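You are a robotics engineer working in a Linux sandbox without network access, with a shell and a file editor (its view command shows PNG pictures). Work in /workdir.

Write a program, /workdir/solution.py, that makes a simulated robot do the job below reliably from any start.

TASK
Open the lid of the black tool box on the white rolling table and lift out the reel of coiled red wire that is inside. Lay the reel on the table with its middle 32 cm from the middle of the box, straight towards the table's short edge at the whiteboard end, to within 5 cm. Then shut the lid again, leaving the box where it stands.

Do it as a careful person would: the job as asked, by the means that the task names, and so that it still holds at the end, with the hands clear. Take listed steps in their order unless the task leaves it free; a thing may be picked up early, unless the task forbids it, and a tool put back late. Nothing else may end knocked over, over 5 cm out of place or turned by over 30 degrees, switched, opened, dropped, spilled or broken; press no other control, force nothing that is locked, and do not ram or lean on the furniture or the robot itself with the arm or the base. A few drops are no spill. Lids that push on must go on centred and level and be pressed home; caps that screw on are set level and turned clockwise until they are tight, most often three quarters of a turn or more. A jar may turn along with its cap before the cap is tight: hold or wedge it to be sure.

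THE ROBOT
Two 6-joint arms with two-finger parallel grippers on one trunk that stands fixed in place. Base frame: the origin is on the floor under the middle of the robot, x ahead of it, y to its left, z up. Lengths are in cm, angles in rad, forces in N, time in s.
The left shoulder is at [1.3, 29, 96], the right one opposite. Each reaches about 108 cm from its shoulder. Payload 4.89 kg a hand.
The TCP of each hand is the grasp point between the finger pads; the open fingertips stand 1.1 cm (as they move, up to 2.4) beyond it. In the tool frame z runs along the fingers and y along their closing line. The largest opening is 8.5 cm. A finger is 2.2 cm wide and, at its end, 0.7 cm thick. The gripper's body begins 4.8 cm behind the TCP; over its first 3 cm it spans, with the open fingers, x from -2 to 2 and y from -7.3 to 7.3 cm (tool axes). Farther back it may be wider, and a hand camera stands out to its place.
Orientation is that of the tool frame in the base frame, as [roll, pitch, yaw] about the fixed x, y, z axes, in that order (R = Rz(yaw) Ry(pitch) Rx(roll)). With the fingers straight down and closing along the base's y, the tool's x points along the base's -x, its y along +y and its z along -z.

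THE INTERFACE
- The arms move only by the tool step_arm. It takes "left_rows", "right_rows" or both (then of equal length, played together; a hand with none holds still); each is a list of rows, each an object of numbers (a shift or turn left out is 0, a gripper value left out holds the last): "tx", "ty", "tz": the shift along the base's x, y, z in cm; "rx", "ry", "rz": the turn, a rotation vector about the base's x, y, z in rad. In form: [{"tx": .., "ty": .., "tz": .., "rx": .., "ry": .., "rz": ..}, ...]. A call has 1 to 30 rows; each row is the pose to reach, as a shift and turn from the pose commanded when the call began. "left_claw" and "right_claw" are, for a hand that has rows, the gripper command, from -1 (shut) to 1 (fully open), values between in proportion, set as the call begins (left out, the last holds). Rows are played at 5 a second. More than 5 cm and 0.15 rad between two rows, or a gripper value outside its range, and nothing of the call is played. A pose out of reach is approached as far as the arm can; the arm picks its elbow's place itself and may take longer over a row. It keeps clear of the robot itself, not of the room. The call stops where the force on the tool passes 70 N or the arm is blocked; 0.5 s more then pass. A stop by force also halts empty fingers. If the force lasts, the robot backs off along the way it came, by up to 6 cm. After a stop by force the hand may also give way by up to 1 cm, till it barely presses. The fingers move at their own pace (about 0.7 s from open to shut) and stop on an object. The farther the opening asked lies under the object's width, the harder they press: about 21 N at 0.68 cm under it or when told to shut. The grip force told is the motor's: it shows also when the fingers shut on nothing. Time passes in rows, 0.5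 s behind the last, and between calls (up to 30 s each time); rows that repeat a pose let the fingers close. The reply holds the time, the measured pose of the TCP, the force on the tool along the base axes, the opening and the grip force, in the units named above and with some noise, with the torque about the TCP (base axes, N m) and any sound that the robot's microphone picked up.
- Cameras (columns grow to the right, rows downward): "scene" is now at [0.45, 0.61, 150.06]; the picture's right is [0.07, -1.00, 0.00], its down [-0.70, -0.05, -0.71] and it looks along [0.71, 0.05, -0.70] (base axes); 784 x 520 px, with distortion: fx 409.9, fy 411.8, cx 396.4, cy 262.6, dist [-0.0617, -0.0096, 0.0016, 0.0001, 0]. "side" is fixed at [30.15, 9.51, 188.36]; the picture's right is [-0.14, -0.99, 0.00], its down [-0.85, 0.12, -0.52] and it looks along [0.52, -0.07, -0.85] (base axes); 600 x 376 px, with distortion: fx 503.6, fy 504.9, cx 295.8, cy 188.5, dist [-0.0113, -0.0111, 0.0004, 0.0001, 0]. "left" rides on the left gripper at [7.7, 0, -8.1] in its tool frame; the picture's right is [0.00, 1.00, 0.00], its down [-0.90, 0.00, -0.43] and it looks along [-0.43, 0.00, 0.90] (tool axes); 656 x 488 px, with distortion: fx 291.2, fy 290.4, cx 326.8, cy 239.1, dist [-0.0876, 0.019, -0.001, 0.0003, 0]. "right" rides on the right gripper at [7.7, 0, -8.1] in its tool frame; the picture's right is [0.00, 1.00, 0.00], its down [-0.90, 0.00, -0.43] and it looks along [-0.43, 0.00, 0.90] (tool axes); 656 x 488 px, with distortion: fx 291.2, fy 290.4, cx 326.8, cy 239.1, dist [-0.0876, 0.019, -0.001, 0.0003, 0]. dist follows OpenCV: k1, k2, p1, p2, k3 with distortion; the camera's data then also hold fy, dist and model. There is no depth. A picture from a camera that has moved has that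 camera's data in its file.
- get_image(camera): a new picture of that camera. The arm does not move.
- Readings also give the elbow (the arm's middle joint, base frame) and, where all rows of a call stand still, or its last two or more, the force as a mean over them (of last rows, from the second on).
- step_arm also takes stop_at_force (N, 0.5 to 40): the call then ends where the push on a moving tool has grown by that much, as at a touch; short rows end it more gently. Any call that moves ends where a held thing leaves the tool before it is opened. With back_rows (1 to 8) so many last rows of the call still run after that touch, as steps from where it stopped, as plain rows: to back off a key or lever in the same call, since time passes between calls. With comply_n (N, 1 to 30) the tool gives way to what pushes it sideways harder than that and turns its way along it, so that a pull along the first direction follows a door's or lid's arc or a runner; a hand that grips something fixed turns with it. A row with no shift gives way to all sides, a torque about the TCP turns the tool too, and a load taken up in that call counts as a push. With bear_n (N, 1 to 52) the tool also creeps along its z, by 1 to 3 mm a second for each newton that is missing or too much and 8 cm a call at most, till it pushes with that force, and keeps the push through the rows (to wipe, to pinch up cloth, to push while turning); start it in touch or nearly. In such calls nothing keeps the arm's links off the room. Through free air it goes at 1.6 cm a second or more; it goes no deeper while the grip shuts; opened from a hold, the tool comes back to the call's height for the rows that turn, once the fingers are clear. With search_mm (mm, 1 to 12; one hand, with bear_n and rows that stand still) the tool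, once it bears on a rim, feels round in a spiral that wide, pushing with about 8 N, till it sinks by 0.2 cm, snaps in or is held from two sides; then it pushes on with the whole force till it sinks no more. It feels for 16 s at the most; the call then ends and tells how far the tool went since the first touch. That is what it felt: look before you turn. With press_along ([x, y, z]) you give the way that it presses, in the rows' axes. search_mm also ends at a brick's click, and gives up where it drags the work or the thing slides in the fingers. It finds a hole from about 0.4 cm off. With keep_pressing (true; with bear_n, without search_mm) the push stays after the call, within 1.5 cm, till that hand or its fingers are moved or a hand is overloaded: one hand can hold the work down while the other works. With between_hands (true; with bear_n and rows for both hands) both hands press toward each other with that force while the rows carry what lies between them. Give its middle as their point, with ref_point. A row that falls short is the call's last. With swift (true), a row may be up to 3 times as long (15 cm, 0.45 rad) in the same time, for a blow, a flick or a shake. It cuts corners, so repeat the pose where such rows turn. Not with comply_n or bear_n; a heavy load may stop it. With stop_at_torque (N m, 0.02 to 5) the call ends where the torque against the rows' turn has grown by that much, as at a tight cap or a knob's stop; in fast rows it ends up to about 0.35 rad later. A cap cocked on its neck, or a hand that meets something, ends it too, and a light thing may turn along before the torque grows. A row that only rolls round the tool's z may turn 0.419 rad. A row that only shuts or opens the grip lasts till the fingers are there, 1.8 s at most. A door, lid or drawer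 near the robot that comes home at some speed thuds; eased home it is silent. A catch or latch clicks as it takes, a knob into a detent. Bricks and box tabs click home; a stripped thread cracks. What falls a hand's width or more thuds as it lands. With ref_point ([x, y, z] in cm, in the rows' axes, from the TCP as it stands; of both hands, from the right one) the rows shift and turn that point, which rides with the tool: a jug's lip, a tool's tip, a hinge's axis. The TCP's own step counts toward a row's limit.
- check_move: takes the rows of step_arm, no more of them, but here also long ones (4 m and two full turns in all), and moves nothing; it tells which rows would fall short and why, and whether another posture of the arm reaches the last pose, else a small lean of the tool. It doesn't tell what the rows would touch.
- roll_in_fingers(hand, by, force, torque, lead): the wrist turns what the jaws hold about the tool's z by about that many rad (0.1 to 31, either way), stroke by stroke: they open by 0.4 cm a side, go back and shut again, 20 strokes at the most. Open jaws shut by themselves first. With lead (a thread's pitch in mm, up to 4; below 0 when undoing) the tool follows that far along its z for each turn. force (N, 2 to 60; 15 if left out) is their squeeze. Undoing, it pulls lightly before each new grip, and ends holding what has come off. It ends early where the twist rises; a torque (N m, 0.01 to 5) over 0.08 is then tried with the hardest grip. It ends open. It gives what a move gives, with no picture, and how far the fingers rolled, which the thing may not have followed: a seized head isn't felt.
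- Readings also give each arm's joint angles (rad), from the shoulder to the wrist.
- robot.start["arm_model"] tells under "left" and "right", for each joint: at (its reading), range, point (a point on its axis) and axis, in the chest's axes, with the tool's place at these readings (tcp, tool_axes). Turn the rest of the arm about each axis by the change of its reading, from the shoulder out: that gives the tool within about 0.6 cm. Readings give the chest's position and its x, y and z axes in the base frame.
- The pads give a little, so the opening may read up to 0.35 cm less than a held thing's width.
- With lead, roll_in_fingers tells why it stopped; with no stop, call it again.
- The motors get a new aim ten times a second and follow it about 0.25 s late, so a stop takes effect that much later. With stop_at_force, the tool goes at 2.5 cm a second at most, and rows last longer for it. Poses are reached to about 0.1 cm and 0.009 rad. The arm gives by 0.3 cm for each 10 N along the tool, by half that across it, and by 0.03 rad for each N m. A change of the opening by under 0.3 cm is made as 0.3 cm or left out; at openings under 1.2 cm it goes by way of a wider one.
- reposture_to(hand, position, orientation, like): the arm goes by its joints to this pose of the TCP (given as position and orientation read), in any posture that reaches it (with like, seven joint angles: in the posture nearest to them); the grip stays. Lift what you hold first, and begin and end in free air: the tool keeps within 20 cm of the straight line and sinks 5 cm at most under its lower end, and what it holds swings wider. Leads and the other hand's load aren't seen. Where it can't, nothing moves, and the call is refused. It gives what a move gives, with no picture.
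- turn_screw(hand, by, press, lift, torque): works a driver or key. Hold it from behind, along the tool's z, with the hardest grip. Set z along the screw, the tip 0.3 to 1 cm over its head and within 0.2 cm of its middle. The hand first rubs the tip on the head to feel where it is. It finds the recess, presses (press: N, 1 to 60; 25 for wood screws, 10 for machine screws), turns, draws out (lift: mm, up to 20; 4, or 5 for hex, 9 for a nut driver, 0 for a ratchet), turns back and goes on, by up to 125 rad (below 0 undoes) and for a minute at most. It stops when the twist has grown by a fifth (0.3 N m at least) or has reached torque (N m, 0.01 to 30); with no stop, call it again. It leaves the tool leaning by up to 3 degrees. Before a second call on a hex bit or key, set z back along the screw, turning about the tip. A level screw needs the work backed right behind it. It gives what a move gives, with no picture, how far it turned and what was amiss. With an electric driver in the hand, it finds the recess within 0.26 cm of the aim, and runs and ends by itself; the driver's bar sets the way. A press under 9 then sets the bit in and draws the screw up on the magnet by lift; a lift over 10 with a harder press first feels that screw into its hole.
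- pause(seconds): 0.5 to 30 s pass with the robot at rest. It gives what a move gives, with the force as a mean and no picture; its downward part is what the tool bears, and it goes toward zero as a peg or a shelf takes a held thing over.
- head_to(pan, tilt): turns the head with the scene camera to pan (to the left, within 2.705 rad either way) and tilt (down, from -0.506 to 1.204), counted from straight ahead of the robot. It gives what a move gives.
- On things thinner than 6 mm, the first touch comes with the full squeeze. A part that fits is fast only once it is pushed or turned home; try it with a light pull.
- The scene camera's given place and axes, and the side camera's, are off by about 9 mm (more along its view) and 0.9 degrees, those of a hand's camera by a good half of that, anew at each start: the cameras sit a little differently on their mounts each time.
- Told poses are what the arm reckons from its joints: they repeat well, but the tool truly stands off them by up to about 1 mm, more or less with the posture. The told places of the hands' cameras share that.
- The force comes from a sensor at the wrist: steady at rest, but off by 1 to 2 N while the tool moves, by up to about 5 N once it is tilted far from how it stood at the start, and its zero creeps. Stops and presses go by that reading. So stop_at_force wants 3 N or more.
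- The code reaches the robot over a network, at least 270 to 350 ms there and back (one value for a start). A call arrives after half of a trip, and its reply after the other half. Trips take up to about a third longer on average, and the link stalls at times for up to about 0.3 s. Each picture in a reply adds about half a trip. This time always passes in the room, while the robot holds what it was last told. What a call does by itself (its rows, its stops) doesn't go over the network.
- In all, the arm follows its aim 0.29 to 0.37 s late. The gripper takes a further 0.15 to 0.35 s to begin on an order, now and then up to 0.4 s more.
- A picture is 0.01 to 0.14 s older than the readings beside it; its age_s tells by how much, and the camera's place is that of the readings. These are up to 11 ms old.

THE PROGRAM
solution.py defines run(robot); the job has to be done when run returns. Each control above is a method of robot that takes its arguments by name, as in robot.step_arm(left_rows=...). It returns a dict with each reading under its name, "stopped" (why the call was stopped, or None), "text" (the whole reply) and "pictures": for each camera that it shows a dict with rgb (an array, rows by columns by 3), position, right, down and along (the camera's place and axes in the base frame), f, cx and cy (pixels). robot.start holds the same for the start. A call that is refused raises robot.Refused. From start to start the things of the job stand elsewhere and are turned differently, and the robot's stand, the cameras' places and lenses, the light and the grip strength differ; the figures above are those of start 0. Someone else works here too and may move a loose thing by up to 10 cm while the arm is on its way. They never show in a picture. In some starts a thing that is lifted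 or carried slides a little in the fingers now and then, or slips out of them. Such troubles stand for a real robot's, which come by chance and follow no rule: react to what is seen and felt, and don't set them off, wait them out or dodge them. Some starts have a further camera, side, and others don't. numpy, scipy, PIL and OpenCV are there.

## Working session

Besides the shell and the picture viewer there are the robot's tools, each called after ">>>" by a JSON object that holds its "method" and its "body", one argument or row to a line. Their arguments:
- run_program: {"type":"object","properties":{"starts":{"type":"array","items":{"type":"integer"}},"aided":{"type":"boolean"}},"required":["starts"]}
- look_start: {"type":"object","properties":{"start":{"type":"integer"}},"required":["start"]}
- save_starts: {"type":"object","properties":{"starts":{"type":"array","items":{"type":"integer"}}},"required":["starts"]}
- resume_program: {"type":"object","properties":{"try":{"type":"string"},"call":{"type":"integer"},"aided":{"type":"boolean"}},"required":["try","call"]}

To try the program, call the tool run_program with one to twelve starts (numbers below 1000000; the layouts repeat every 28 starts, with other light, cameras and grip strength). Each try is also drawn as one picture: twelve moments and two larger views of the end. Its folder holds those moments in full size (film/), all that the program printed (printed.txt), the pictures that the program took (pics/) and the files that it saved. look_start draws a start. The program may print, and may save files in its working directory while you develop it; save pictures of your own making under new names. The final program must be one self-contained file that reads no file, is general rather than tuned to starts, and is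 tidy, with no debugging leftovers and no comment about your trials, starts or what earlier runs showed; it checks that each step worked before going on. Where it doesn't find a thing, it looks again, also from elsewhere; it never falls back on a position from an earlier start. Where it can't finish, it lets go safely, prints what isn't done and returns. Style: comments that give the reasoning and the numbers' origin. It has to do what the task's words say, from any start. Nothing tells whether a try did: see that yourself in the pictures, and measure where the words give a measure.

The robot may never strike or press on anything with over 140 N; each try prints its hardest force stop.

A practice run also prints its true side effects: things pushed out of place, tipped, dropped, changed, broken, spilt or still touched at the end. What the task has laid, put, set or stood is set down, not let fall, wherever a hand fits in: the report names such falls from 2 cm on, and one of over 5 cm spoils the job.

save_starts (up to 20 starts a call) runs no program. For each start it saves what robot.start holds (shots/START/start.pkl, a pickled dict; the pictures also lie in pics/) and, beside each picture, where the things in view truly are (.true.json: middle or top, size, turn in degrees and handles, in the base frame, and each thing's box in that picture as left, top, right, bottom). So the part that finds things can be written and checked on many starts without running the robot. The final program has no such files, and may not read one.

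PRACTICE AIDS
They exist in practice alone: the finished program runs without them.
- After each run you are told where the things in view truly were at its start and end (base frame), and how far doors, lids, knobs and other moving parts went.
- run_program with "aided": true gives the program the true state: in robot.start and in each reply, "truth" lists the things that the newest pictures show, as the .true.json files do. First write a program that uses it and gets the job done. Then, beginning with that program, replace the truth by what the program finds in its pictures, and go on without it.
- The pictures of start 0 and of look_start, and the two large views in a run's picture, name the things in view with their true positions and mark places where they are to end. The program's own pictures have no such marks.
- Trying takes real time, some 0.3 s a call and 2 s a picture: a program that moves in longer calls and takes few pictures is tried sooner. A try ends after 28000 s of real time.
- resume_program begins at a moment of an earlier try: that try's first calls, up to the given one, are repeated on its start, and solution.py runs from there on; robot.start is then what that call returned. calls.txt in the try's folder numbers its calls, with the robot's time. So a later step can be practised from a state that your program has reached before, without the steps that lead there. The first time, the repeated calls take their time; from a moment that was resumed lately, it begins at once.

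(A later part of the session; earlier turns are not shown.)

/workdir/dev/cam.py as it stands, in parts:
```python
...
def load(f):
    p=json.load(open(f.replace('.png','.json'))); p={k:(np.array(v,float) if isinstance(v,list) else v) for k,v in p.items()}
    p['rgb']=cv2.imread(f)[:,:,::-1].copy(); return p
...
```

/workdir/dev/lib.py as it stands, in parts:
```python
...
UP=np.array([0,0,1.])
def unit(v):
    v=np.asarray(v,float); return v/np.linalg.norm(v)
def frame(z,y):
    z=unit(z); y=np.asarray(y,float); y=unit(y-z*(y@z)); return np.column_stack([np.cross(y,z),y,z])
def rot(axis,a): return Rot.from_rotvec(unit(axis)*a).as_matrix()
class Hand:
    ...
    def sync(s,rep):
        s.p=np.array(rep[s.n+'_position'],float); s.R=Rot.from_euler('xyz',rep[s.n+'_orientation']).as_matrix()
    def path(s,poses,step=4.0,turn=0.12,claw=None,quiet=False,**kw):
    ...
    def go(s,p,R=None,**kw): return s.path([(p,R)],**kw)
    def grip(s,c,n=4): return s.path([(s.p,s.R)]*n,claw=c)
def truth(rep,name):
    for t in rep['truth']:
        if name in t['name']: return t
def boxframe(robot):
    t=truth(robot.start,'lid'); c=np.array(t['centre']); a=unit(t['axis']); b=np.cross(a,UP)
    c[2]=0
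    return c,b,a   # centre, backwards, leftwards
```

>>> {"method": "run_program", "body": {
  "starts": [20],
  "aided": true
}}

```text
start 20: the program ran to its end; ended at 40 s after 28 calls; force stops 0; side effects: tool box lid is still touched; picture: runs/005_start20/film.png
truly, at the start (base frame, cm): tool box lid middle [82.2, 18.0, 90.7], turned to -0.0 degrees (shut 0.0, open 105.0); rolling table top top [95.8, 44.0, 74.0], turned -90.0 degrees
truly, at the end (base frame, cm): tool box lid middle [82.8, 18.0, 91.9], turned to 0.1 degrees (shut 0.0, open 105.0); rolling table top top [95.8, 44.0, 74.0], turned -90.0 degrees; tool box middle [81.5, 18.0, 81.4], turned -90.0 degrees; aluminium profile middle [66.5, 49.4, 77.0], turned -107.0 degrees; aluminium profile middle [66.5, 49.5, 75.0], turned -107.0 degrees; corner bracket middle [90.1, 49.5, 75.6], turned -65.0 degrees; rolling table middle [95.8, 44.0, 39.5], turned -90.0 degrees
truly, parts that move: tool box lid turns from 0 (shut) to 105 (open) degrees: -0 at the start, -0 to 0.1 on the way, 0.1 at the end
; the commanded pose now lies on the row's line, as far along as the tool got []
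touch u -10.250000000000005
left t 14.6 pos [69.33, 18.04, 85.02] err [0.03 0.04 0.  ] F [2.2, 10.1, 1.9] T [0.17, 0.34, -1.44] w 0.0 15.9 stop None []
left t 16.3 pos [69.33, 18.04, 85.02] err [0.03 0.04 0.  ] F [2.4, 10.4, 1.5] T [0.17, 0.27, -1.48] w 0.0 15.9 stop None []
0 (-0.0, [82.2, 18.0, 90.7], [92.9, 18.0, 86.4], [[71.6, 18.0, 87.0]])
left t 18.5 pos [69.33, 18.07, 85.42] err [0.03 0.07 0.  ] F [1.7, 10.6, 0.1] T [0.18, 0.08, -1.54] w 0.0 15.2 stop None []
up 0 (-0.0, [82.2, 18.0, 90.7], [92.9, 18.0, 86.4], [[71.6, 18.0, 87.0]])
left t 20.7 pos [69.34, 18.07, 85.8] err [ 0.04  0.07 -0.02] F [2.0, 9.9, 1.0] T [0.17, 0.22, -1.43] w 0.0 15.1 stop None []
up 1 (-0.0, [82.2, 18.0, 90.7], [92.9, 18.0, 86.4], [[71.6, 18.0, 87.0]])
left t 22.9 pos [69.32, 18.06, 86.09] err [ 0.02  0.06 -0.13] F [1.9, 10.3, -4.3] T [0.15, 0.34, -1.48] w 0.0 16.0 stop None []
up 2 (0.1, [82.2, 18.0, 90.7], [92.9, 18.0, 86.4], [[71.6, 18.0, 87.1]])
left t 25.3 pos [69.43, 18.09, 86.42] err [ 0.13  0.09 -0.2 ] F [4.3, 9.6, -9.0] T [0.14, 0.44, -1.42] w 0.0 15.4 stop None []
up 3 (0.1, [82.4, 18.0, 90.8], [93.0, 18.0, 86.4], [[71.7, 18.0, 87.3]])
left t 27.5 pos [69.42, 18.04, 86.85] err [ 0.12  0.04 -0.17] F [3.8, 9.7, -9.0] T [0.17, 0.39, -1.39] w 0.0 15.0 stop None []
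up 4 (0.1, [82.4, 18.0, 91.0], [93.0, 18.0, 86.4], [[71.7, 18.0, 87.7]])
left t 29.8 pos [69.4, 18.04, 87.24] err [ 0.1   0.04 -0.18] F [4.4, 11.2, -9.4] T [0.15, 0.41, -1.58] w 0.0 15.8 stop None []
up 5 (0.1, [82.5, 18.0, 91.2], [93.0, 18.0, 86.4], [[71.7, 18.0, 88.1]])
left t 32.1 pos [69.38, 18.02, 87.6] err [ 0.08  0.02 -0.22] F [5.1, 9.4, -9.6] T [0.16, 0.39, -1.34] w 0.0 15.7 stop None []
up 6 (0.1, [82.6, 18.0, 91.4], [92.9, 18.0, 86.4], [[71.7, 17.9, 88.5]])
left t 34.4 pos [69.35, 17.98, 88.03] err [ 0.05 -0.02 -0.19] F [3.6, 10.4, -8.6] T [0.15, 0.42, -1.47] w 0.0 15.8 stop None []
up 7 (0.1, [82.6, 18.0, 91.5], [92.9, 18.0, 86.3], [[71.7, 17.9, 88.9]])
left t 36.5 pos [69.35, 17.99, 88.43] err [ 0.05 -0.01 -0.19] F [4.2, 9.5, -9.3] T [0.16, 0.38, -1.35] w 0.0 15.6 stop None []
up 8 (0.1, [82.7, 18.0, 91.7], [92.8, 18.0, 86.3], [[71.7, 17.9, 89.3]])
left t 38.7 pos [69.42, 17.98, 88.84] err [ 0.12 -0.02 -0.18] F [4.3, 9.9, -10.3] T [0.16, 0.25, -1.44] w 0.0 15.6 stop None []
up 9 (0.1, [82.8, 18.0, 91.9], [92.8, 18.0, 86.2], [[71.8, 17.9, 89.7]])
hand (0.1, [82.8, 18.0, 91.9], [92.8, 18.0, 86.2], [[71.8, 17.9, 89.7]])
```

```bash
cd /workdir; cat > dev/e3.py <<'EOF'
def run(robot):
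    c,b,a=boxframe(robot)
    L=Hand(robot,'left')
    def P(u,v,z): return c+b*u+a*v+UP*z
    def ori(down,roll=0): 
        z=b*np.cos(np.radians(down))-UP*np.sin(np.radians(down))
        return rot(z,np.radians(roll))@frame(z,a)
    TIP=2.4
    R=ori(0,90)
    L.go(P(-22,0,100),R,claw=-1,quiet=True)
    r0=L.path([(P(-14.5,0,85),R),(P(-12.95,0,85),R)]+[(P(-12.95,0,85),R)]*4,quiet=True)
    F=[]
    for i in range(8):
        r=L.path([(L.p+UP*(0.8 if i==0 else 0.15 if i<5 else 0.5),R)]*3,quiet=True); F.append(round(r['left_force'][2]-r0['left_force'][2],1))
        if 'sound' in r['text'] or 'click' in r['text']: print(r['text'])
    print(F)
EOF
cat dev/lib.py dev/e3.py > solution.py
```

```text
(no output)
```

>>> {"method": "run_program", "body": {
  "starts": [18,23,26,48,22],
  "aided": true
}}

```text
start 18: the program ran to its end; ended at 19 s after 10 calls; force stops 0; side effects: tool box lid is still touched; tool box lid does not stay where it was left; picture: runs/006_start18/film.png
truly, at the start (base frame, cm): tool box lid middle [81.6, 18.0, 90.7], turned to -0.0 degrees (shut 0.0, open 105.0); rolling table top top [95.2, 44.0, 74.0], turned -90.0 degrees
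truly, at the end (base frame, cm): tool box lid middle [82.0, 18.0, 91.5], turned to 4.4 degrees (shut 0.0, open 105.0); wire reel middle [81.7, 10.0, 75.8], turned -90.0 degrees; rolling table top top [95.2, 44.0, 74.0], turned -90.0 degrees; tool box middle [81.7, 18.0, 80.1], turned -90.0 degrees; aluminium profile middle [65.9, 49.4, 77.0], turned -107.0 degrees; aluminium profile middle [65.9, 49.5, 75.0], turned -107.0 degrees; corner bracket middle [89.5, 49.5, 75.6], turned -65.0 degrees; rolling table middle [95.2, 44.0, 39.5], turned -90.0 degrees
truly, parts that move: tool box lid turns from 0 (shut) to 105 (open) degrees: -0 at the start, -0 to 4.5 on the way, 4.4 at the end
[-0.5, -0.8, -2.8, -6.6, -8.3, -1.9, -3.6, -2.5]

start 23: the program ran to its end; ended at 21 s after 10 calls; force stops 0; side effects: tool box lid is still touched; picture: runs/006_start23/film.png
truly, at the start (base frame, cm): tool box lid middle [81.5, 18.0, 90.7], turned to -0.0 degrees (shut 0.0, open 105.0); rolling table top top [95.1, 44.0, 74.0], turned -90.0 degrees
truly, at the end (base frame, cm): tool box lid middle [81.9, 18.0, 91.4], turned to 0.1 degrees (shut 0.0, open 105.0); rolling table top top [95.1, 44.0, 74.0], turned -90.0 degrees; tool box middle [81.2, 18.0, 80.9], turned -90.0 degrees; aluminium profile middle [65.8, 49.4, 77.0], turned -107.0 degrees; aluminium profile middle [65.8, 49.5, 75.0], turned -107.0 degrees; corner bracket middle [89.4, 49.5, 75.6], turned -65.0 degrees; rolling table middle [95.1, 44.0, 39.5], turned -90.0 degrees
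truly, parts that move: tool box lid turns from 0 (shut) to 105 (open) degrees: -0 at the start, -0 to 0.1 on the way, 0.1 at the end
[-0.4, -0.4, -1.7, -6.3, -9.5, -10.2, -10.8, -10.4]

start 26: the program ran to its end; ended at 21 s after 10 calls; force stops 0; side effects: tool box lid is still touched; picture: runs/006_start26/film.png
truly, at the start (base frame, cm): tool box lid middle [81.8, 18.0, 90.7], turned to -0.0 degrees (shut 0.0, open 105.0); rolling table top top [95.4, 44.0, 74.0], turned -90.0 degrees
truly, at the end (base frame, cm): tool box lid middle [82.2, 18.0, 91.4], turned to 0.1 degrees (shut 0.0, open 105.0); rolling table top top [95.4, 44.0, 74.0], turned -90.0 degrees; tool box middle [81.5, 18.0, 80.9], turned -90.0 degrees; aluminium profile middle [66.1, 49.4, 77.0], turned -107.0 degrees; aluminium profile middle [66.1, 49.5, 75.0], turned -107.0 degrees; corner bracket middle [89.7, 49.6, 75.6], turned -65.0 degrees; rolling table middle [95.4, 44.0, 39.5], turned -90.0 degrees
truly, parts that move: tool box lid turns from 0 (shut) to 105 (open) degrees: -0 at the start, -0 to 0.1 on the way, 0.1 at the end
[-0.2, -0.1, -3.8, -7.3, -9.4, -10.2, -10.3, -9.9]

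start 48: the program ran to its end; ended at 21 s after 10 calls; force stops 0; side effects: tool box lid is still touched; picture: runs/006_start48/film.png
truly, at the start (base frame, cm): tool box lid middle [82.2, 18.0, 90.7], turned to -0.0 degrees (shut 0.0, open 105.0); rolling table top top [95.8, 44.0, 74.0], turned -90.0 degrees
truly, at the end (base frame, cm): tool box lid middle [82.6, 18.0, 91.4], turned to 0.1 degrees (shut 0.0, open 105.0); rolling table top top [95.8, 44.0, 74.0], turned -90.0 degrees; tool box middle [81.8, 18.0, 80.9], turned -90.0 degrees; aluminium profile middle [66.5, 49.4, 77.0], turned -107.0 degrees; aluminium profile middle [66.5, 49.5, 75.0], turned -107.0 degrees; corner bracket middle [90.1, 49.5, 75.6], turned -65.0 degrees; rolling table middle [95.8, 44.0, 39.5], turned -90.0 degrees
truly, parts that move: tool box lid turns from 0 (shut) to 105 (open) degrees: -0 at the start, -0 to 0.1 on the way, 0.1 at the end
[-0.7, -0.5, -3.8, -7.1, -9.6, -10.4, -10.9, -10.8]

start 22: the program ran to its end; ended at 20 s after 10 calls; force stops 0; side effects: tool box lid is still touched; picture: runs/006_start22/film.png
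truly, at the start (base frame, cm): tool box lid middle [84.9, 18.4, 90.7], turned to -0.0 degrees (shut 0.0, open 105.0); rolling table top top [98.5, 44.4, 74.0], turned -90.0 degrees
truly, at the end (base frame, cm): tool box lid middle [85.3, 18.4, 91.3], turned to 0.1 degrees (shut 0.0, open 105.0); rolling table top top [98.5, 44.4, 74.0], turned -90.0 degrees; tool box middle [84.7, 18.4, 80.8], turned -90.0 degrees; aluminium profile middle [69.2, 49.8, 77.0], turned -107.0 degrees; aluminium profile middle [69.2, 49.9, 75.0], turned -107.0 degrees; corner bracket middle [92.8, 49.9, 75.6], turned -65.0 degrees; rolling table middle [98.5, 44.4, 39.5], turned -90.0 degrees
truly, parts that move: tool box lid turns from 0 (shut) to 105 (open) degrees: -0 at the start, -0 to 0.1 on the way, 0.1 at the end
[-0.1, -0.4, 0.0, -4.8, -7.9, -9.5, -9.7, -11.2]
```

```bash
cd /workdir; cat > dev/e4.py <<'EOF'
def run(robot):
    c,b,a=boxframe(robot)
    L=Hand(robot,'left')
    def P(u,v,z): return c+b*u+a*v+UP*z
    def ori(down,roll=0): 
        z=b*np.cos(np.radians(down))-UP*np.sin(np.radians(down))
        return rot(z,np.radians(roll))@frame(z,a)
    def F(r): return np.array(r['left_force'])
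    def hold(n=3): return L.path([(L.p,L.R)]*n,quiet=True)
    def scan(label,d,n,f0):
        out=[]
        for i in range(n):
            r=L.path([(L.p+d,L.R)]*4,quiet=True); q=np.array(r['left_position'])-c
            out.append(np.r_[q@b,q[2],F(r)-f0])
        print(label); print(np.array(out))
    # fingertip friction on the table
    R=ori(90)
    L.go(P(-18,0,100),R,claw=-1,quiet=True); L.go(P(-18.5,0,77),R,quiet=True); f0=F(hold(4))
    scan('down to table',-UP*0.25,5,f0)
    scan('slide',-a*0.2,6,f0)
    L.go(P(-18,0,100),quiet=True)
    # wall profile with a level finger
    R=ori(0,90)
    L.go(P(-20,6,95),R,quiet=True)
    for z in (90,88,85.2,82.5):
        L.go(P(-13.2,6,z),quiet=True); f0=F(hold(4))
        out=[]
        for i in range(12):
            r=L.path([(L.p+b*0.1,L.R)]*3,quiet=True); f=F(r)-f0
            if -f@b>1.8: break
        print('wall z',z,'tcp u',(L.p-c)@b,f)
        L.go(L.p-b*0.8,quiet=True)
    L.go(P(-13.2,0,82.5),quiet=True); f0=F(hold(4))
    scan('push',b*0.25,8,f0)
    L.go(P(-20,0,100),quiet=True)
    r=robot.get_image(camera='scene'); c=np.array(truth(r,'lid')['centre']); c[2]=0
    L.go(P(0,0,100),ori(90,90),claw=0.2,quiet=True); L.go(P(0,0,94.6),quiet=True); f0=F(hold(4)); L.grip(-1,6)
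    scan('lift',UP*0.3,5,f0)
    L.go(P(0,0,94.6),quiet=True); L.grip(0.5,6); L.go(P(0,0,102))
EOF
cat dev/lib.py dev/e4.py > solution.py
```

```text
(no output)
```

>>> {"method": "run_program", "body": {
  "starts": [20],
  "aided": true
}}

```text
start 20: the program ran to its end; ended at 153 s after 84 calls; force stops 0; side effects: none; picture: runs/007_start20/film.png
truly, at the start (base frame, cm): tool box lid middle [82.2, 18.0, 90.7], turned to -0.0 degrees (shut 0.0, open 105.0); rolling table top top [95.8, 44.0, 74.0], turned -90.0 degrees
truly, at the end (base frame, cm): tool box lid middle [83.3, 18.0, 90.7], turned to -0.0 degrees (shut 0.0, open 105.0); rolling table top top [95.8, 44.0, 74.0], turned -90.0 degrees; tool box middle [83.4, 18.0, 80.1], turned -90.0 degrees; corner bracket middle [90.1, 49.5, 75.6], turned -65.0 degrees; aluminium profile middle [66.5, 49.4, 77.0], turned -107.0 degrees; aluminium profile middle [66.5, 49.5, 75.0], turned -107.0 degrees
truly, parts that move: tool box lid turns from 0 (shut) to 105 (open) degrees: -0 at the start, -0 to 0.1 on the way, -0 at the end
down to table
[[-18.51  76.75  -0.4   -1.1    0.3 ]
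 [-18.51  76.55   0.2    0.4    0.  ]
 [-18.49  76.36  -1.2   -0.2    3.7 ]
 [-18.49  76.36  -2.1    0.2    7.8 ]
 [-18.48  76.36  -3.3    0.7   14.3 ]]
slide
[[-18.48  76.36  -2.9    6.2   15.1 ]
 [-18.47  76.38  -3.3    6.6   13.9 ]
 [-18.49  76.37  -3.5    6.7   14.9 ]
 [-18.46  76.37  -2.1    7.1   13.6 ]
 [-18.43  76.38  -2.5    6.7   13.8 ]
 [-18.47  76.38  -3.4    6.6   13.1 ]]
wall z 90 tcp u -12.20000000000006 [-3.3 -1.  -0.5]
wall z 88 tcp u -12.400000000000048 [-3.  -0.4  0.5]
wall z 85.2 tcp u -12.600000000000037 [-2.3 -0.9 -1.2]
wall z 82.5 tcp u -12.400000000000048 [-2.8  0.1  0. ]
push
[[-12.94  82.5    0.6   -0.4   -0.5 ]
 [-12.71  82.5    0.8   -0.3   -0.2 ]
 [-12.5   82.5   -1.7    0.6   -0.2 ]
 [-12.36  82.5   -4.1   -0.4   -0.6 ]
 [-12.14  82.5   -4.7   -0.3   -0.4 ]
 [-11.89  82.53  -4.4   -1.7   -1.3 ]
 [-11.59  82.54  -3.6   -0.7   -1.2 ]
 [-11.32  82.54  -4.    -1.    -1.  ]]
left t 136.9 pos [83.45, 18.02, 94.64] err [0.05 0.02 0.04] F [4.0, 0.0, 2.7] T [0.12, 0.39, 0.09] w 2.2 20.7 stop None []
lift
[[  0.05  94.64  -0.8    0.1   -6.7 ]
 [  0.08  94.66  -0.8    0.3  -13.3 ]
 [  0.05  94.9    0.3    0.2  -18.3 ]
 [  0.04  95.75  -0.4    0.2  -19.  ]
 [  0.07  96.06   0.3    0.3  -19.1 ]]
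left t 151.2 pos [83.37, 17.99, 94.68] err [-0.03 -0.01  0.08] F [0.7, -0.1, 0.1] T [0.01, 0.11, 0.01] w 6.4 0.1 stop None []
left t 152.6 pos [83.4, 17.98, 101.98] err [ 0.   -0.02 -0.02] F [0.9, 0.5, 0.2] T [-0.05, 0.14, 0.0] w 6.4 0.1 stop None []
```

```bash
cd /workdir; cat runs/007*/printed.txt | head -28
```

```text
down to table
[[-18.51  76.75  -0.4   -1.1    0.3 ]
 [-18.51  76.55   0.2    0.4    0.  ]
 [-18.49  76.36  -1.2   -0.2    3.7 ]
 [-18.49  76.36  -2.1    0.2    7.8 ]
 [-18.48  76.36  -3.3    0.7   14.3 ]]
slide
[[-18.48  76.36  -2.9    6.2   15.1 ]
 [-18.47  76.38  -3.3    6.6   13.9 ]
 [-18.49  76.37  -3.5    6.7   14.9 ]
 [-18.46  76.37  -2.1    7.1   13.6 ]
 [-18.43  76.38  -2.5    6.7   13.8 ]
 [-18.47  76.38  -3.4    6.6   13.1 ]]
wall z 90 tcp u -12.20000000000006 [-3.3 -1.  -0.5]
wall z 88 tcp u -12.400000000000048 [-3.  -0.4  0.5]
wall z 85.2 tcp u -12.600000000000037 [-2.3 -0.9 -1.2]
wall z 82.5 tcp u -12.400000000000048 [-2.8  0.1  0. ]
push
[[-12.94  82.5    0.6   -0.4   -0.5 ]
 [-12.71  82.5    0.8   -0.3   -0.2 ]
 [-12.5   82.5   -1.7    0.6   -0.2 ]
 [-12.36  82.5   -4.1   -0.4   -0.6 ]
 [-12.14  82.5   -4.7   -0.3   -0.4 ]
 [-11.89  82.53  -4.4   -1.7   -1.3 ]
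 [-11.59  82.54  -3.6   -0.7   -1.2 ]
 [-11.32  82.54  -4.    -1.    -1.  ]]
left t 136.9 pos [83.45, 18.02, 94.64] err [0.05 0.02 0.04] F [4.0, 0.0, 2.7] T [0.12, 0.39, 0.09] w 2.2 20.7 stop None []
lift
```

```bash
cd /workdir; cat > dev/kin.py <<'EOF'
import numpy as np, pickle
from scipy.spatial.transform import Rotation as Rot
J=[0,1,3,4,5,6]
class Arm:
    def __init__(s,start,name):
        m=start['arm_model'][name]; s.q0=np.array(m['at'])[J]; s.lim=np.array(m['range'])[J]
        o=np.array(start['chest position'])
        s.pt=np.array(m['point'])[J]+o; s.ax=np.array(m['axis'])[J]; s.ax/=np.linalg.norm(s.ax,axis=1)[:,None]
        s.tcp=np.array(m['tcp'])+o; s.R0=np.array(m['tool_axes']).T
    def fk(s,q):
        R=np.eye(3);t=np.zeros(3);pts=[];axs=[]
        for p,a,d in zip(s.pt,s.ax,q-s.q0):
            pts.append(R@p+t);axs.append(R@a)
            K=np.array([[0,-a[2],a[1]],[a[2],0,-a[0]],[-a[1],a[0],0]]); Q=np.eye(3)+np.sin(d)*K+(1-np.cos(d))*K@K
            t=t+R@(p-Q@p);R=R@Q
        return R@s.tcp+t,R@s.R0,np.array(pts),np.array(axs)
    def ik(s,p,R,q):
        q=q.copy()
        for i in range(60):
            P,Q,pts,axs=s.fk(q); e=np.r_[p-P,30*Rot.from_matrix(R@Q.T).as_rotvec()]
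            if np.linalg.norm(e)<0.02: return q,0
            Jm=np.vstack([np.cross(axs,P-pts).T,30*axs.T]); dq=Jm.T@np.linalg.solve(Jm@Jm.T+1.0*np.eye(6),e)
            q=np.clip(q+dq*min(1,0.3/np.abs(dq).max()),s.lim[:,0],s.lim[:,1])
        return q,np.linalg.norm(e)
EOF
python3 -c "
import sys; sys.path.insert(0,'dev')
from kin import *; from lib import *
import json
for i in (0,3,2,10,15,20):
    st=pickle.load(open(f'shots/{i}/start.pkl','rb')); t=json.load(open(f'shots/{i}/pics/000_scene.true.json'))['things'][0]
    c=np.array(t['centre']);c[2]=0;a=unit(t['axis']);b=np.cross(a,UP)
    for n in ('left','right'):
        A=Arm(st,n); out=[]
        for yaw in (-30,0,30,60):
            z=rot(UP,np.radians(yaw))@b; R=rot(z,np.pi/2*(1 if n=='left' else -1))@frame(z,np.cross(UP,z))
            R1=frame(z-UP,np.cross(UP,z))
            p=c-b*10.4+UP*87-z*2.4
            q,e=A.ik(p-z*5+UP*10,R1,A.q0); q,e=A.ik(p,R,q); out.append((yaw,round(e,1),q.round(1).tolist()))
        print(i,n,*out)
"

```

```text
0 left (-30, 0, [-0.2, 1.3, 1.2, 4.0, 0.0, -1.6]) (0, 0, [-0.1, 1.1, 1.6, 4.3, 0.7, -1.6]) (30, 0, [0.1, 1.1, 1.7, 4.4, 1.4, -1.6]) (60, 0, [0.4, 1.2, 1.5, 4.3, 2.2, -1.6])
0 right (-30, np.float64(56.1), [0.8, 2.0, 0.0, -1.2, 2.9, 1.7]) (0, np.float64(61.1), [0.8, 2.0, 0.0, -1.2, 3.0, 1.5]) (30, np.float64(6.2), [0.8, 1.8, 0.0, 3.3, 2.6, -1.6]) (60, 0, [0.6, 1.4, 1.0, 3.9, 1.9, -1.6])
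3 left (-30, 0, [-0.2, 1.2, 1.4, 4.2, 0.0, -1.6]) (0, 0, [-0.1, 1.1, 1.8, 4.5, 0.7, -1.6]) (30, 0, [0.1, 1.1, 1.9, 4.6, 1.4, -1.6]) (60, 0, [0.4, 1.1, 1.7, 4.4, 2.3, -1.6])
3 right (-30, np.float64(54.6), [0.8, 2.0, 0.0, -1.2, 2.8, 1.6]) (0, np.float64(32.8), [0.9, 1.8, 0.0, -0.1, 3.0, 1.2]) (30, 0, [0.8, 1.5, 0.6, 3.7, 2.7, -1.6]) (60, 0, [0.7, 1.3, 1.2, 4.1, 2.0, -1.6])
2 left (-30, 0, [0.0, 1.1, 1.7, 4.4, 1.1, -1.6]) (0, 0, [0.3, 1.1, 1.6, 4.4, 1.9, -1.6]) (30, 0, [0.5, 1.3, 1.3, 4.1, 2.6, -1.6]) (60, np.float64(5.5), [0.6, 1.2, 0.6, 0.3, 3.0, 1.6])
2 right (-30, np.float64(19.6), [0.8, 1.9, 0.0, 3.1, 2.9, -1.5]) (0, 0, [0.7, 1.4, 1.0, 3.9, 2.3, -1.6]) (30, 0, [0.5, 1.3, 1.3, 4.1, 1.5, -1.6]) (60, 0, [0.3, 1.3, 1.2, 4.0, 0.8, -1.6])
10 left (-30, 0, [0.5, 1.2, 1.4, 4.2, 1.5, -1.6]) (0, 0, [0.7, 1.3, 1.2, 4.0, 2.3, -1.6]) (30, 0, [0.8, 1.7, 0.3, 3.5, 2.9, -1.6]) (60, np.float64(60.3), [0.8, 2.0, 0.0, -1.2, 2.9, 1.3])
10 right (-30, 0, [0.6, 1.3, 1.3, 4.1, 2.7, -1.6]) (0, 0, [0.4, 1.1, 1.7, 4.4, 2.0, -1.6]) (30, 0, [0.1, 1.1, 1.8, 4.5, 1.2, -1.6]) (60, 0, [-0.1, 1.2, 1.6, 4.3, 0.4, -1.6])
15 left (-30, 0, [-0.4, 1.1, 1.7, 4.4, 0.7, -1.6]) (0, 0, [-0.1, 1.1, 1.8, 4.5, 1.5, -1.6]) (30, 0, [0.2, 1.1, 1.6, 4.3, 2.3, -1.6]) (60, 0, [0.3, 1.3, 1.1, 4.0, 2.9, -1.6])
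15 right (-30, np.float64(52.9), [1.0, 2.0, 0.0, -1.2, 3.0, 2.2]) (0, np.float64(33.9), [0.9, 2.0, 0.0, 2.9, 2.4, -1.5]) (30, 0, [0.7, 1.7, 0.2, 3.5, 1.8, -1.6]) (60, 0, [0.5, 1.7, 0.3, 3.5, 1.1, -1.6])
20 left (-30, 0, [-0.1, 1.1, 1.9, 4.6, 1.0, -1.6]) (0, 0, [0.3, 1.1, 1.9, 4.6, 1.8, -1.6]) (30, 0, [0.5, 1.2, 1.6, 4.3, 2.6, -1.6]) (60, np.float64(6.0), [0.5, 1.0, 1.1, 0.6, 3.0, 1.6])
20 right (-30, np.float64(18.6), [0.9, 1.9, 0.0, 3.0, 3.0, -1.4]) (0, 0, [0.8, 1.4, 0.9, 3.9, 2.4, -1.6]) (30, 0, [0.6, 1.2, 1.3, 4.1, 1.7, -1.6]) (60, 0, [0.4, 1.3, 1.3, 4.1, 0.9, -1.6])
```

View /workdir/runs/006_start18/film/11_19s.png

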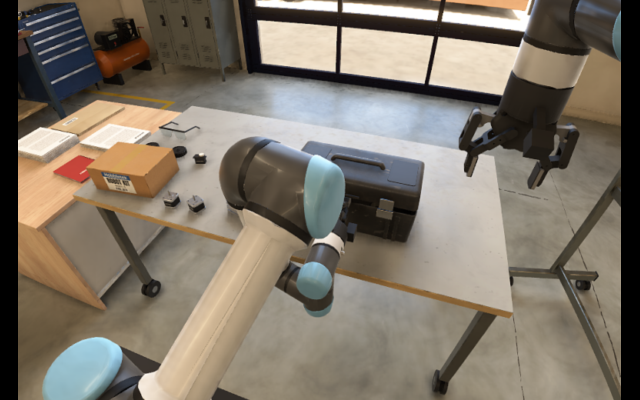

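```bash
cd /workdir; cat >> dev/lib.py <<'EOF'
def both(L,Rh,dl,dr,n=1,hold=3,**kw):
    def rows(d): return [dict(zip(('tx','ty','tz'),map(float,d*min(1,(i+1)/n)))) for i in range(n+hold)]
    rep=L.r.step_arm(left_rows=rows(np.asarray(dl,float)),right_rows=rows(np.asarray(dr,float)),**kw)
    L.p=L.p+dl; Rh.p=Rh.p+dr
    if rep['stopped']: print('STOP',rep['stopped']); L.sync(rep); Rh.sync(rep)
    return rep
EOF
cat > dev/e5.py <<'EOF'
def run(robot):
    c,b,a=boxframe(robot)
    L=Hand(robot,'left'); Rh=Hand(robot,'right')
    B=np.array([b,a,UP])
    def P(u,v,z): return c+b*u+a*v+UP*z
    def ori(down,roll=0,yaw=0): 
        h=rot(UP,np.radians(yaw))@b
        z=h*np.cos(np.radians(down))-UP*np.sin(np.radians(down))
        return rot(z,np.radians(roll))@frame(z,np.cross(UP,h))
    RL=ori(0,90); RR=ori(30,-90,45)
    L.go(P(-22,0,100),RL,claw=-0.5,quiet=True)
    L.path([(P(-14.5,0,87),RL),(P(-12.6,0,87),RL)],quiet=True)
    tip=P(-10.7,-8,78); z=RR[:,2]
    Rh.go(tip-z*12+UP*10,RR,claw=-1,quiet=True); Rh.go(tip-z*2.36-b*1.5,quiet=True)
    r0=both(L,Rh,np.zeros(3),np.zeros(3))
    def rd(r): return B@(np.array(r['left_force'])-r0['left_force']),B@(np.array(r['right_force'])-r0['right_force'])
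    r=L.grip(-1,6); print(rd(r))
    for i in range(20):
        r=both(L,Rh,np.zeros(3),b*0.2,hold=2); fl,fr=rd(r)
        if fr[0]<-3: break
    print('touch',B@(Rh.p+z*2.36-c),fl,fr)
    for i in range(22):
        dl=UP*0.12; dr=b*0.12-UP*0.04
        r=both(L,Rh,dl,dr); fl,fr=rd(r)
        print(i,fl,fr,B@(np.array(r['left_position'])-c),B@(np.array(r['right_position'])-c),r['left_grip_width'],[l for l in r['text'].split('\n') if 'sound' in l or 'heard' in l or 'micro' in l])
        if i>3 and fl[2]>-6: break
EOF
cat dev/lib.py dev/e5.py > solution.py
```

```text
(no output)
```

>>> {"method": "run_program", "body": {
  "starts": [20],
  "aided": true
}}

```text
start 20: the program ran to its end; ended at 43 s after 20 calls; force stops 0; side effects: tool box is still touched; tool box lid is still touched; picture: runs/008_start20/film.png
truly, at the start (base frame, cm): tool box lid middle [82.2, 18.0, 90.7], turned to -0.0 degrees (shut 0.0, open 105.0); rolling table top top [95.8, 44.0, 74.0], turned -90.0 degrees
truly, at the end (base frame, cm): tool box lid middle [82.8, 18.2, 91.1], turned to 2.2 degrees (shut 0.0, open 105.0); wire reel middle [82.9, 10.2, 75.8], turned -89.0 degrees; rolling table top top [95.8, 44.0, 74.0], turned -90.0 degrees; tool box middle [82.7, 18.2, 80.1], turned -89.0 degrees; aluminium profile middle [66.5, 49.4, 77.0], turned -107.0 degrees; aluminium profile middle [66.5, 49.5, 75.0], turned -107.0 degrees; corner bracket middle [90.1, 49.5, 75.6], turned -65.0 degrees; rolling table middle [95.8, 44.0, 39.5], turned -90.0 degrees
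truly, parts that move: tool box lid turns from 0 (shut) to 105 (open) degrees: -0 at the start, -0 to 2.2 on the way, 2.2 at the end
left t 18.5 pos [69.58, 18.0, 87.03] err [-0.02  0.    0.03] F [-0.4, 8.9, 0.6] T [0.12, 0.19, -1.22] w 0.8 20.8 stop None []
(array([ 0.6,  0.2, -0.4]), array([ 0. , -0.1,  0. ]))
touch [-10.6  -8.   78. ] [ 3.4  1.1 -0.6] [-5.3 -0.9 -0.3]
0 [ 4.5  0.8 -4.5] [-6.3  0.2  1.4] [-12.58  -0.01  87.05] [-12.16  -9.48  79.23] 0.8 []
1 [ 5.5 -0.6 -7.1] [-7.  -1.3  1.9] [-12.47   0.    87.08] [-12.01  -9.46  79.2 ] 0.8 []
2 [ 7.9 -2.2 -8.7] [-8.7  0.9  1.9] [-12.41   0.02  87.07] [-11.93  -9.45  79.18] 0.8 []
3 [  9.4  -0.5 -10.9] [-8.8  0.   2.5] [-12.36   0.01  87.09] [-11.87  -9.43  79.17] 0.8 []
4 [10.9  0.8 -8.6] [-9.9  0.1  3.3] [-12.3    0.06  87.37] [-11.73  -9.39  79.12] 0.8 []
5 [11.7  0.9  0.6] [-13.   -1.4   4.6] [-12.28   0.06  87.86] [-11.73  -9.39  79.12] 0.8 []
```

```bash
cd /workdir; python3 - <<'EOF'
s=open('dev/e5.py').read()
i=s.index("    for i in range(22):")
s=s[:i]+'''    log=[]
    for i in range(30):
        dl=UP*0.08; dr=b*0.10-UP*0.03
        r=both(L,Rh,dl,dr,hold=2); fl,fr=rd(r)
        log.append((round(float(fl[2])),round(float(fr[0]))))
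        if i>3 and fl[2]>-4: break
    print(log)
'''
s=s.replace("r=L.grip(-1,6); print(rd(r))","r=L.path([(L.p,L.R)]*6,claw=-1,quiet=True)").replace("    print('touch',B@(Rh.p+z*2.36-c),fl,fr)\n","")
open('dev/e5.py','w').write(s)
EOF
cat dev/lib.py dev/e5.py > solution.py
```

```text
(no output)
```

>>> {"method": "run_program", "body": {
  "starts": [23,26,22,48,19,16,13,9],
  "aided": true
}}

```text
start 23: the program ran to its end; ended at 48 s after 24 calls; force stops 0; side effects: tool box is still touched; tool box lid is still touched; picture: runs/009_start23/film.png
truly, at the start (base frame, cm): tool box lid middle [81.5, 18.0, 90.7], turned to -0.0 degrees (shut 0.0, open 105.0); rolling table top top [95.1, 44.0, 74.0], turned -90.0 degrees
truly, at the end (base frame, cm): tool box lid middle [82.1, 18.5, 91.1], turned to 2.2 degrees (shut 0.0, open 105.0); wire reel middle [82.4, 10.5, 75.8], turned -88.0 degrees; rolling table top top [95.1, 44.0, 74.0], turned -90.0 degrees; tool box middle [82.0, 18.5, 80.1], turned -88.0 degrees; aluminium profile middle [65.8, 49.4, 77.0], turned -107.0 degrees; aluminium profile middle [65.8, 49.5, 75.0], turned -107.0 degrees; corner bracket middle [89.4, 49.5, 75.6], turned -65.0 degrees; rolling table middle [95.1, 44.0, 39.5], turned -90.0 degrees
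truly, parts that move: tool box lid turns from 0 (shut) to 105 (open) degrees: -0 at the start, -0 to 2.2 on the way, 2.2 at the end
[(0, -7), (-4, -7), (-6, -8), (-7, -8), (-9, -9), (-11, -10), (-12, -10), (-12, -9), (-6, -10), (-1, -12)]

start 26: the program ran to its end; ended at 82 s after 45 calls; force stops 0; side effects: tool box is still touched; tool box lid is still touched; picture: runs/009_start26/film.png
truly, at the start (base frame, cm): tool box lid middle [81.8, 18.0, 90.7], turned to -0.0 degrees (shut 0.0, open 105.0); rolling table top top [95.4, 44.0, 74.0], turned -90.0 degrees
truly, at the end (base frame, cm): tool box lid middle [82.1, 22.1, 91.5], turned to 0.1 degrees (shut 0.0, open 105.0); rolling table top top [95.4, 44.0, 74.0], turned -90.0 degrees; tool box middle [81.3, 21.8, 81.0], turned -68.0 degrees; aluminium profile middle [66.1, 49.4, 77.0], turned -107.0 degrees; aluminium profile middle [66.1, 49.5, 75.0], turned -107.0 degrees; corner bracket middle [89.7, 49.6, 75.6], turned -65.0 degrees; rolling table middle [95.4, 44.0, 39.5], turned -90.0 degrees
truly, parts that move: tool box lid turns from 0 (shut) to 105 (open) degrees: -0 at the start, -0 to 0.2 on the way, 0.1 at the end
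[(0, -7), (0, -9), (-2, -10), (-5, -10), (-7, -11), (-7, -11), (-9, -11), (-14, -8), (-14, -9), (-15, -9), (-15, -8), (-15, -8), (-16, -8), (-16, -7), (-16, -8), (-16, -8), (-15, -6), (-16, -7), (-15, -5), (-15, -6), (-15, -6), (-14, -6), (-15, -5), (-14, -6), (-15, -6), (-15, -5), (-15, -4), (-14, -4), (-14, -5), (-15, -4)]

start 22: the program ran to its end; ended at 50 s after 26 calls; force stops 0; side effects: tool box is still touched; tool box lid is still touched; picture: runs/009_start22/film.png
truly, at the start (base frame, cm): tool box lid middle [84.9, 18.4, 90.7], turned to -0.0 degrees (shut 0.0, open 105.0); rolling table top top [98.5, 44.4, 74.0], turned -90.0 degrees
truly, at the end (base frame, cm): tool box lid middle [85.7, 19.1, 91.1], turned to 2.1 degrees (shut 0.0, open 105.0); rolling table top top [98.5, 44.4, 74.0], turned -90.0 degrees; tool box middle [85.6, 19.1, 80.1], turned -87.0 degrees; aluminium profile middle [69.2, 49.8, 77.0], turned -107.0 degrees; aluminium profile middle [69.2, 49.9, 75.0], turned -107.0 degrees; corner bracket middle [92.8, 49.9, 75.6], turned -65.0 degrees; rolling table middle [98.5, 44.4, 39.5], turned -90.0 degrees
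truly, parts that move: tool box lid turns from 0 (shut) to 105 (open) degrees: -0 at the start, -0 to 2.1 on the way, 2.1 at the end
[(1, -6), (-2, -8), (-2, -9), (-4, -10), (-6, -10), (-8, -10), (-8, -11), (-10, -11), (-12, -10), (-12, -10), (1, -10)]

start 48: the program ran to its end; ended at 48 s after 24 calls; force stops 0; side effects: tool box is still touched; tool box lid is still touched; picture: runs/009_start48/film.png
truly, at the start (base frame, cm): tool box lid middle [82.2, 18.0, 90.7], turned to -0.0 degrees (shut 0.0, open 105.0); rolling table top top [95.8, 44.0, 74.0], turned -90.0 degrees
truly, at the end (base frame, cm): tool box lid middle [82.8, 18.6, 91.1], turned to 2.2 degrees (shut 0.0, open 105.0); wire reel middle [83.1, 10.6, 75.8], turned -87.0 degrees; rolling table top top [95.8, 44.0, 74.0], turned -90.0 degrees; tool box middle [82.7, 18.6, 80.1], turned -87.0 degrees; aluminium profile middle [66.5, 49.4, 77.0], turned -107.0 degrees; aluminium profile middle [66.5, 49.5, 75.0], turned -107.0 degrees; corner bracket middle [90.1, 49.5, 75.6], turned -65.0 degrees; rolling table middle [95.8, 44.0, 39.5], turned -90.0 degrees
truly, parts that move: tool box lid turns from 0 (shut) to 105 (open) degrees: -0 at the start, -0 to 2.2 on the way, 2.2 at the end
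[(0, -7), (0, -8), (-2, -9), (-4, -10), (-6, -10), (-6, -11), (-8, -10), (-9, -10), (-8, -11), (1, -13)]

start 19: the program ran to its end; ended at 78 s after 44 calls; force stops 0; side effects: tool box is still touched; tool box lid is still touched; picture: runs/009_start19/film.png
truly, at the start (base frame, cm): tool box lid middle [84.9, 15.8, 90.7], turned to -0.0 degrees (shut 0.0, open 105.0); rolling table top top [98.5, 41.8, 74.0], turned -90.0 degrees
truly, at the end (base frame, cm): tool box lid middle [85.2, 19.7, 91.5], turned to 0.1 degrees (shut 0.0, open 105.0); rolling table top top [98.5, 41.8, 74.0], turned -90.0 degrees; tool box middle [84.4, 19.5, 80.9], turned -69.0 degrees; aluminium profile middle [69.2, 47.2, 77.0], turned -107.0 degrees; aluminium profile middle [69.2, 47.3, 75.0], turned -107.0 degrees; corner bracket middle [92.8, 47.4, 75.6], turned -65.0 degrees; rolling table middle [98.5, 41.8, 39.5], turned -90.0 degrees
truly, parts that move: tool box lid turns from 0 (shut) to 105 (open) degrees: -0 at the start, -0 to 0.1 on the way, 0.1 at the end
[(0, -7), (-2, -7), (-3, -8), (-5, -9), (-7, -10), (-9, -10), (-9, -12), (-11, -11), (-13, -10), (-13, -10), (-16, -9), (-15, -8), (-16, -8), (-16, -9), (-16, -9), (-16, -8), (-16, -7), (-16, -7), (-14, -6), (-15, -7), (-15, -6), (-15, -7), (-14, -6), (-15, -6), (-15, -6), (-15, -5), (-15, -5), (-15, -5), (-14, -5), (-14, -4)]

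start 16: the program ran to its end; ended at 80 s after 44 calls; force stops 0; side effects: tool box is still touched; tool box lid is still touched; picture: runs/009_start16/film.png
truly, at the start (base frame, cm): tool box lid middle [84.4, 13.0, 90.7], turned to -0.0 degrees (shut 0.0, open 105.0); rolling table top top [98.0, 39.0, 74.0], turned -90.0 degrees
truly, at the end (base frame, cm): tool box lid middle [84.8, 16.9, 91.5], turned to 0.1 degrees (shut 0.0, open 105.0); rolling table top top [98.0, 39.0, 74.0], turned -90.0 degrees; tool box middle [84.0, 16.6, 81.0], turned -70.0 degrees; aluminium profile middle [68.7, 44.4, 77.0], turned -107.0 degrees; aluminium profile middle [68.7, 44.5, 75.0], turned -107.0 degrees; corner bracket middle [92.3, 44.6, 75.6], turned -65.0 degrees; rolling table middle [98.0, 39.0, 39.5], turned -90.0 degrees
truly, parts that move: tool box lid turns from 0 (shut) to 105 (open) degrees: -0 at the start, -0 to 0.1 on the way, 0.1 at the end
[(0, -5), (-4, -7), (-6, -8), (-6, -10), (-8, -10), (-11, -10), (-12, -10), (-13, -10), (-15, -9), (-15, -8), (-15, -8), (-16, -9), (-16, -8), (-16, -9), (-16, -7), (-16, -8), (-15, -6), (-15, -7), (-15, -8), (-15, -7), (-15, -6), (-15, -6), (-15, -6), (-15, -6), (-15, -5), (-15, -5), (-14, -4), (-14, -5), (-13, -4), (-14, -4)]

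start 13: the program ran to its end; ended at 78 s after 44 calls; force stops 0; side effects: tool box is still touched; tool box lid is still touched; picture: runs/009_start13/film.png
truly, at the start (base frame, cm): tool box lid middle [85.4, 13.0, 90.7], turned to -0.0 degrees (shut 0.0, open 105.0); rolling table top top [99.0, 39.0, 74.0], turned -90.0 degrees
truly, at the end (base frame, cm): tool box lid middle [85.7, 16.9, 91.5], turned to 0.1 degrees (shut 0.0, open 105.0); rolling table top top [99.0, 39.0, 74.0], turned -90.0 degrees; tool box middle [84.9, 16.7, 81.0], turned -69.0 degrees; aluminium profile middle [69.7, 44.4, 77.0], turned -107.0 degrees; aluminium profile middle [69.7, 44.5, 75.0], turned -107.0 degrees; corner bracket middle [93.3, 44.6, 75.6], turned -65.0 degrees; rolling table middle [99.0, 39.0, 39.5], turned -90.0 degrees
truly, parts that move: tool box lid turns from 0 (shut) to 105 (open) degrees: -0 at the start, -0 to 0.1 on the way, 0.1 at the end
[(0, -6), (-2, -8), (-4, -7), (-4, -9), (-7, -10), (-9, -10), (-9, -10), (-10, -9), (-11, -9), (-16, -9), (-16, -9), (-16, -8), (-16, -9), (-16, -9), (-16, -9), (-17, -9), (-16, -8), (-15, -6), (-15, -7), (-15, -6), (-15, -6), (-14, -6), (-15, -7), (-15, -6), (-14, -6), (-14, -6), (-15, -5), (-14, -4), (-14, -5), (-15, -5)]

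start 9: the program ran to its end; ended at 78 s after 44 calls; force stops 0; side effects: tool box is still touched; tool box lid is still touched; picture: runs/009_start9/film.png
truly, at the start (base frame, cm): tool box lid middle [86.1, 13.0, 90.7], turned to -0.0 degrees (shut 0.0, open 105.0); rolling table top top [99.7, 39.0, 74.0], turned -90.0 degrees
truly, at the end (base frame, cm): tool box lid middle [86.8, 15.8, 91.8], turned to 5.9 degrees (shut 0.0, open 105.0); wire reel middle [88.5, 7.9, 75.8], turned -75.0 degrees; rolling table top top [99.7, 39.0, 74.0], turned -90.0 degrees; tool box middle [86.4, 15.7, 80.1], turned -75.0 degrees; aluminium profile middle [70.4, 44.4, 77.0], turned -107.0 degrees; aluminium profile middle [70.4, 44.5, 75.0], turned -107.0 degrees; corner bracket middle [94.0, 44.5, 75.6], turned -65.0 degrees; rolling table middle [99.7, 39.0, 39.5], turned -90.0 degrees
truly, parts that move: tool box lid turns from 0 (shut) to 105 (open) degrees: -0 at the start, -0 to 5.9 on the way, 5.9 at the end
[(0, -6), (-3, -6), (-6, -6), (-8, -8), (-8, -9), (-10, -9), (-12, -10), (-12, -10), (-14, -10), (-16, -9), (-16, -9), (-17, -8), (-17, -9), (-17, -8), (-17, -9), (-16, -7), (-17, -7), (-17, -7), (-17, -8), (-18, -7), (-4, -2), (-5, -4), (-4, -7), (-5, -8), (-5, -9), (-5, -9), (-6, -10), (-5, -11), (-6, -10), (-5, -11)]
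```

```bash
cd /workdir; cat > dev/e6.py <<'EOF'
def run(robot):
    c,b,a=boxframe(robot)
    L=Hand(robot,'left')
    B=np.array([b,a,UP])
    def P(u,v,z): return c+b*u+a*v+UP*z
    def ori(down,roll=0,yaw=0): 
        h=rot(UP,np.radians(yaw))@b
        z=h*np.cos(np.radians(down))-UP*np.sin(np.radians(down))
        return rot(z,np.radians(roll))@frame(z,np.cross(UP,h))
    RL=ori(0,90)
    L.go(P(-22,0,100),RL,claw=-1,quiet=True)
    L.go(P(-14.5,0,84),RL,quiet=True)
    for z0,z1,step in ((82,87.5,2),(81,87.5,3.5),(80,88,4.9),(80,89,4.9),(80,89,9.5)):
        r0=L.path([(P(-12.85,0,z0),RL)]*4,quiet=True)
        r=L.path([(P(-12.85,0,z1),RL)]*4,step=step,quiet=True,**({'swift':True} if step>5 else {}))
        f=B@(np.array(r['left_force'])-r0['left_force'])
        t=truth(robot.get_image(camera='scene'),'lid')
        print(z0,z1,step,f,r['stopped'],t['now'],B@(np.array(t['pivot'])-c),[l for l in r['text'].split('\n') if ':' not in l or 'sound' in l])
        if t['now']>1: break
        L.go(P(-12.85,0,85),step=0.5,quiet=True)
        t=truth(robot.get_image(camera='scene'),'lid'); c=np.array(t['centre']); c[2]=0
EOF
cat dev/lib.py dev/e6.py > solution.py
```

```text
(no output)
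```

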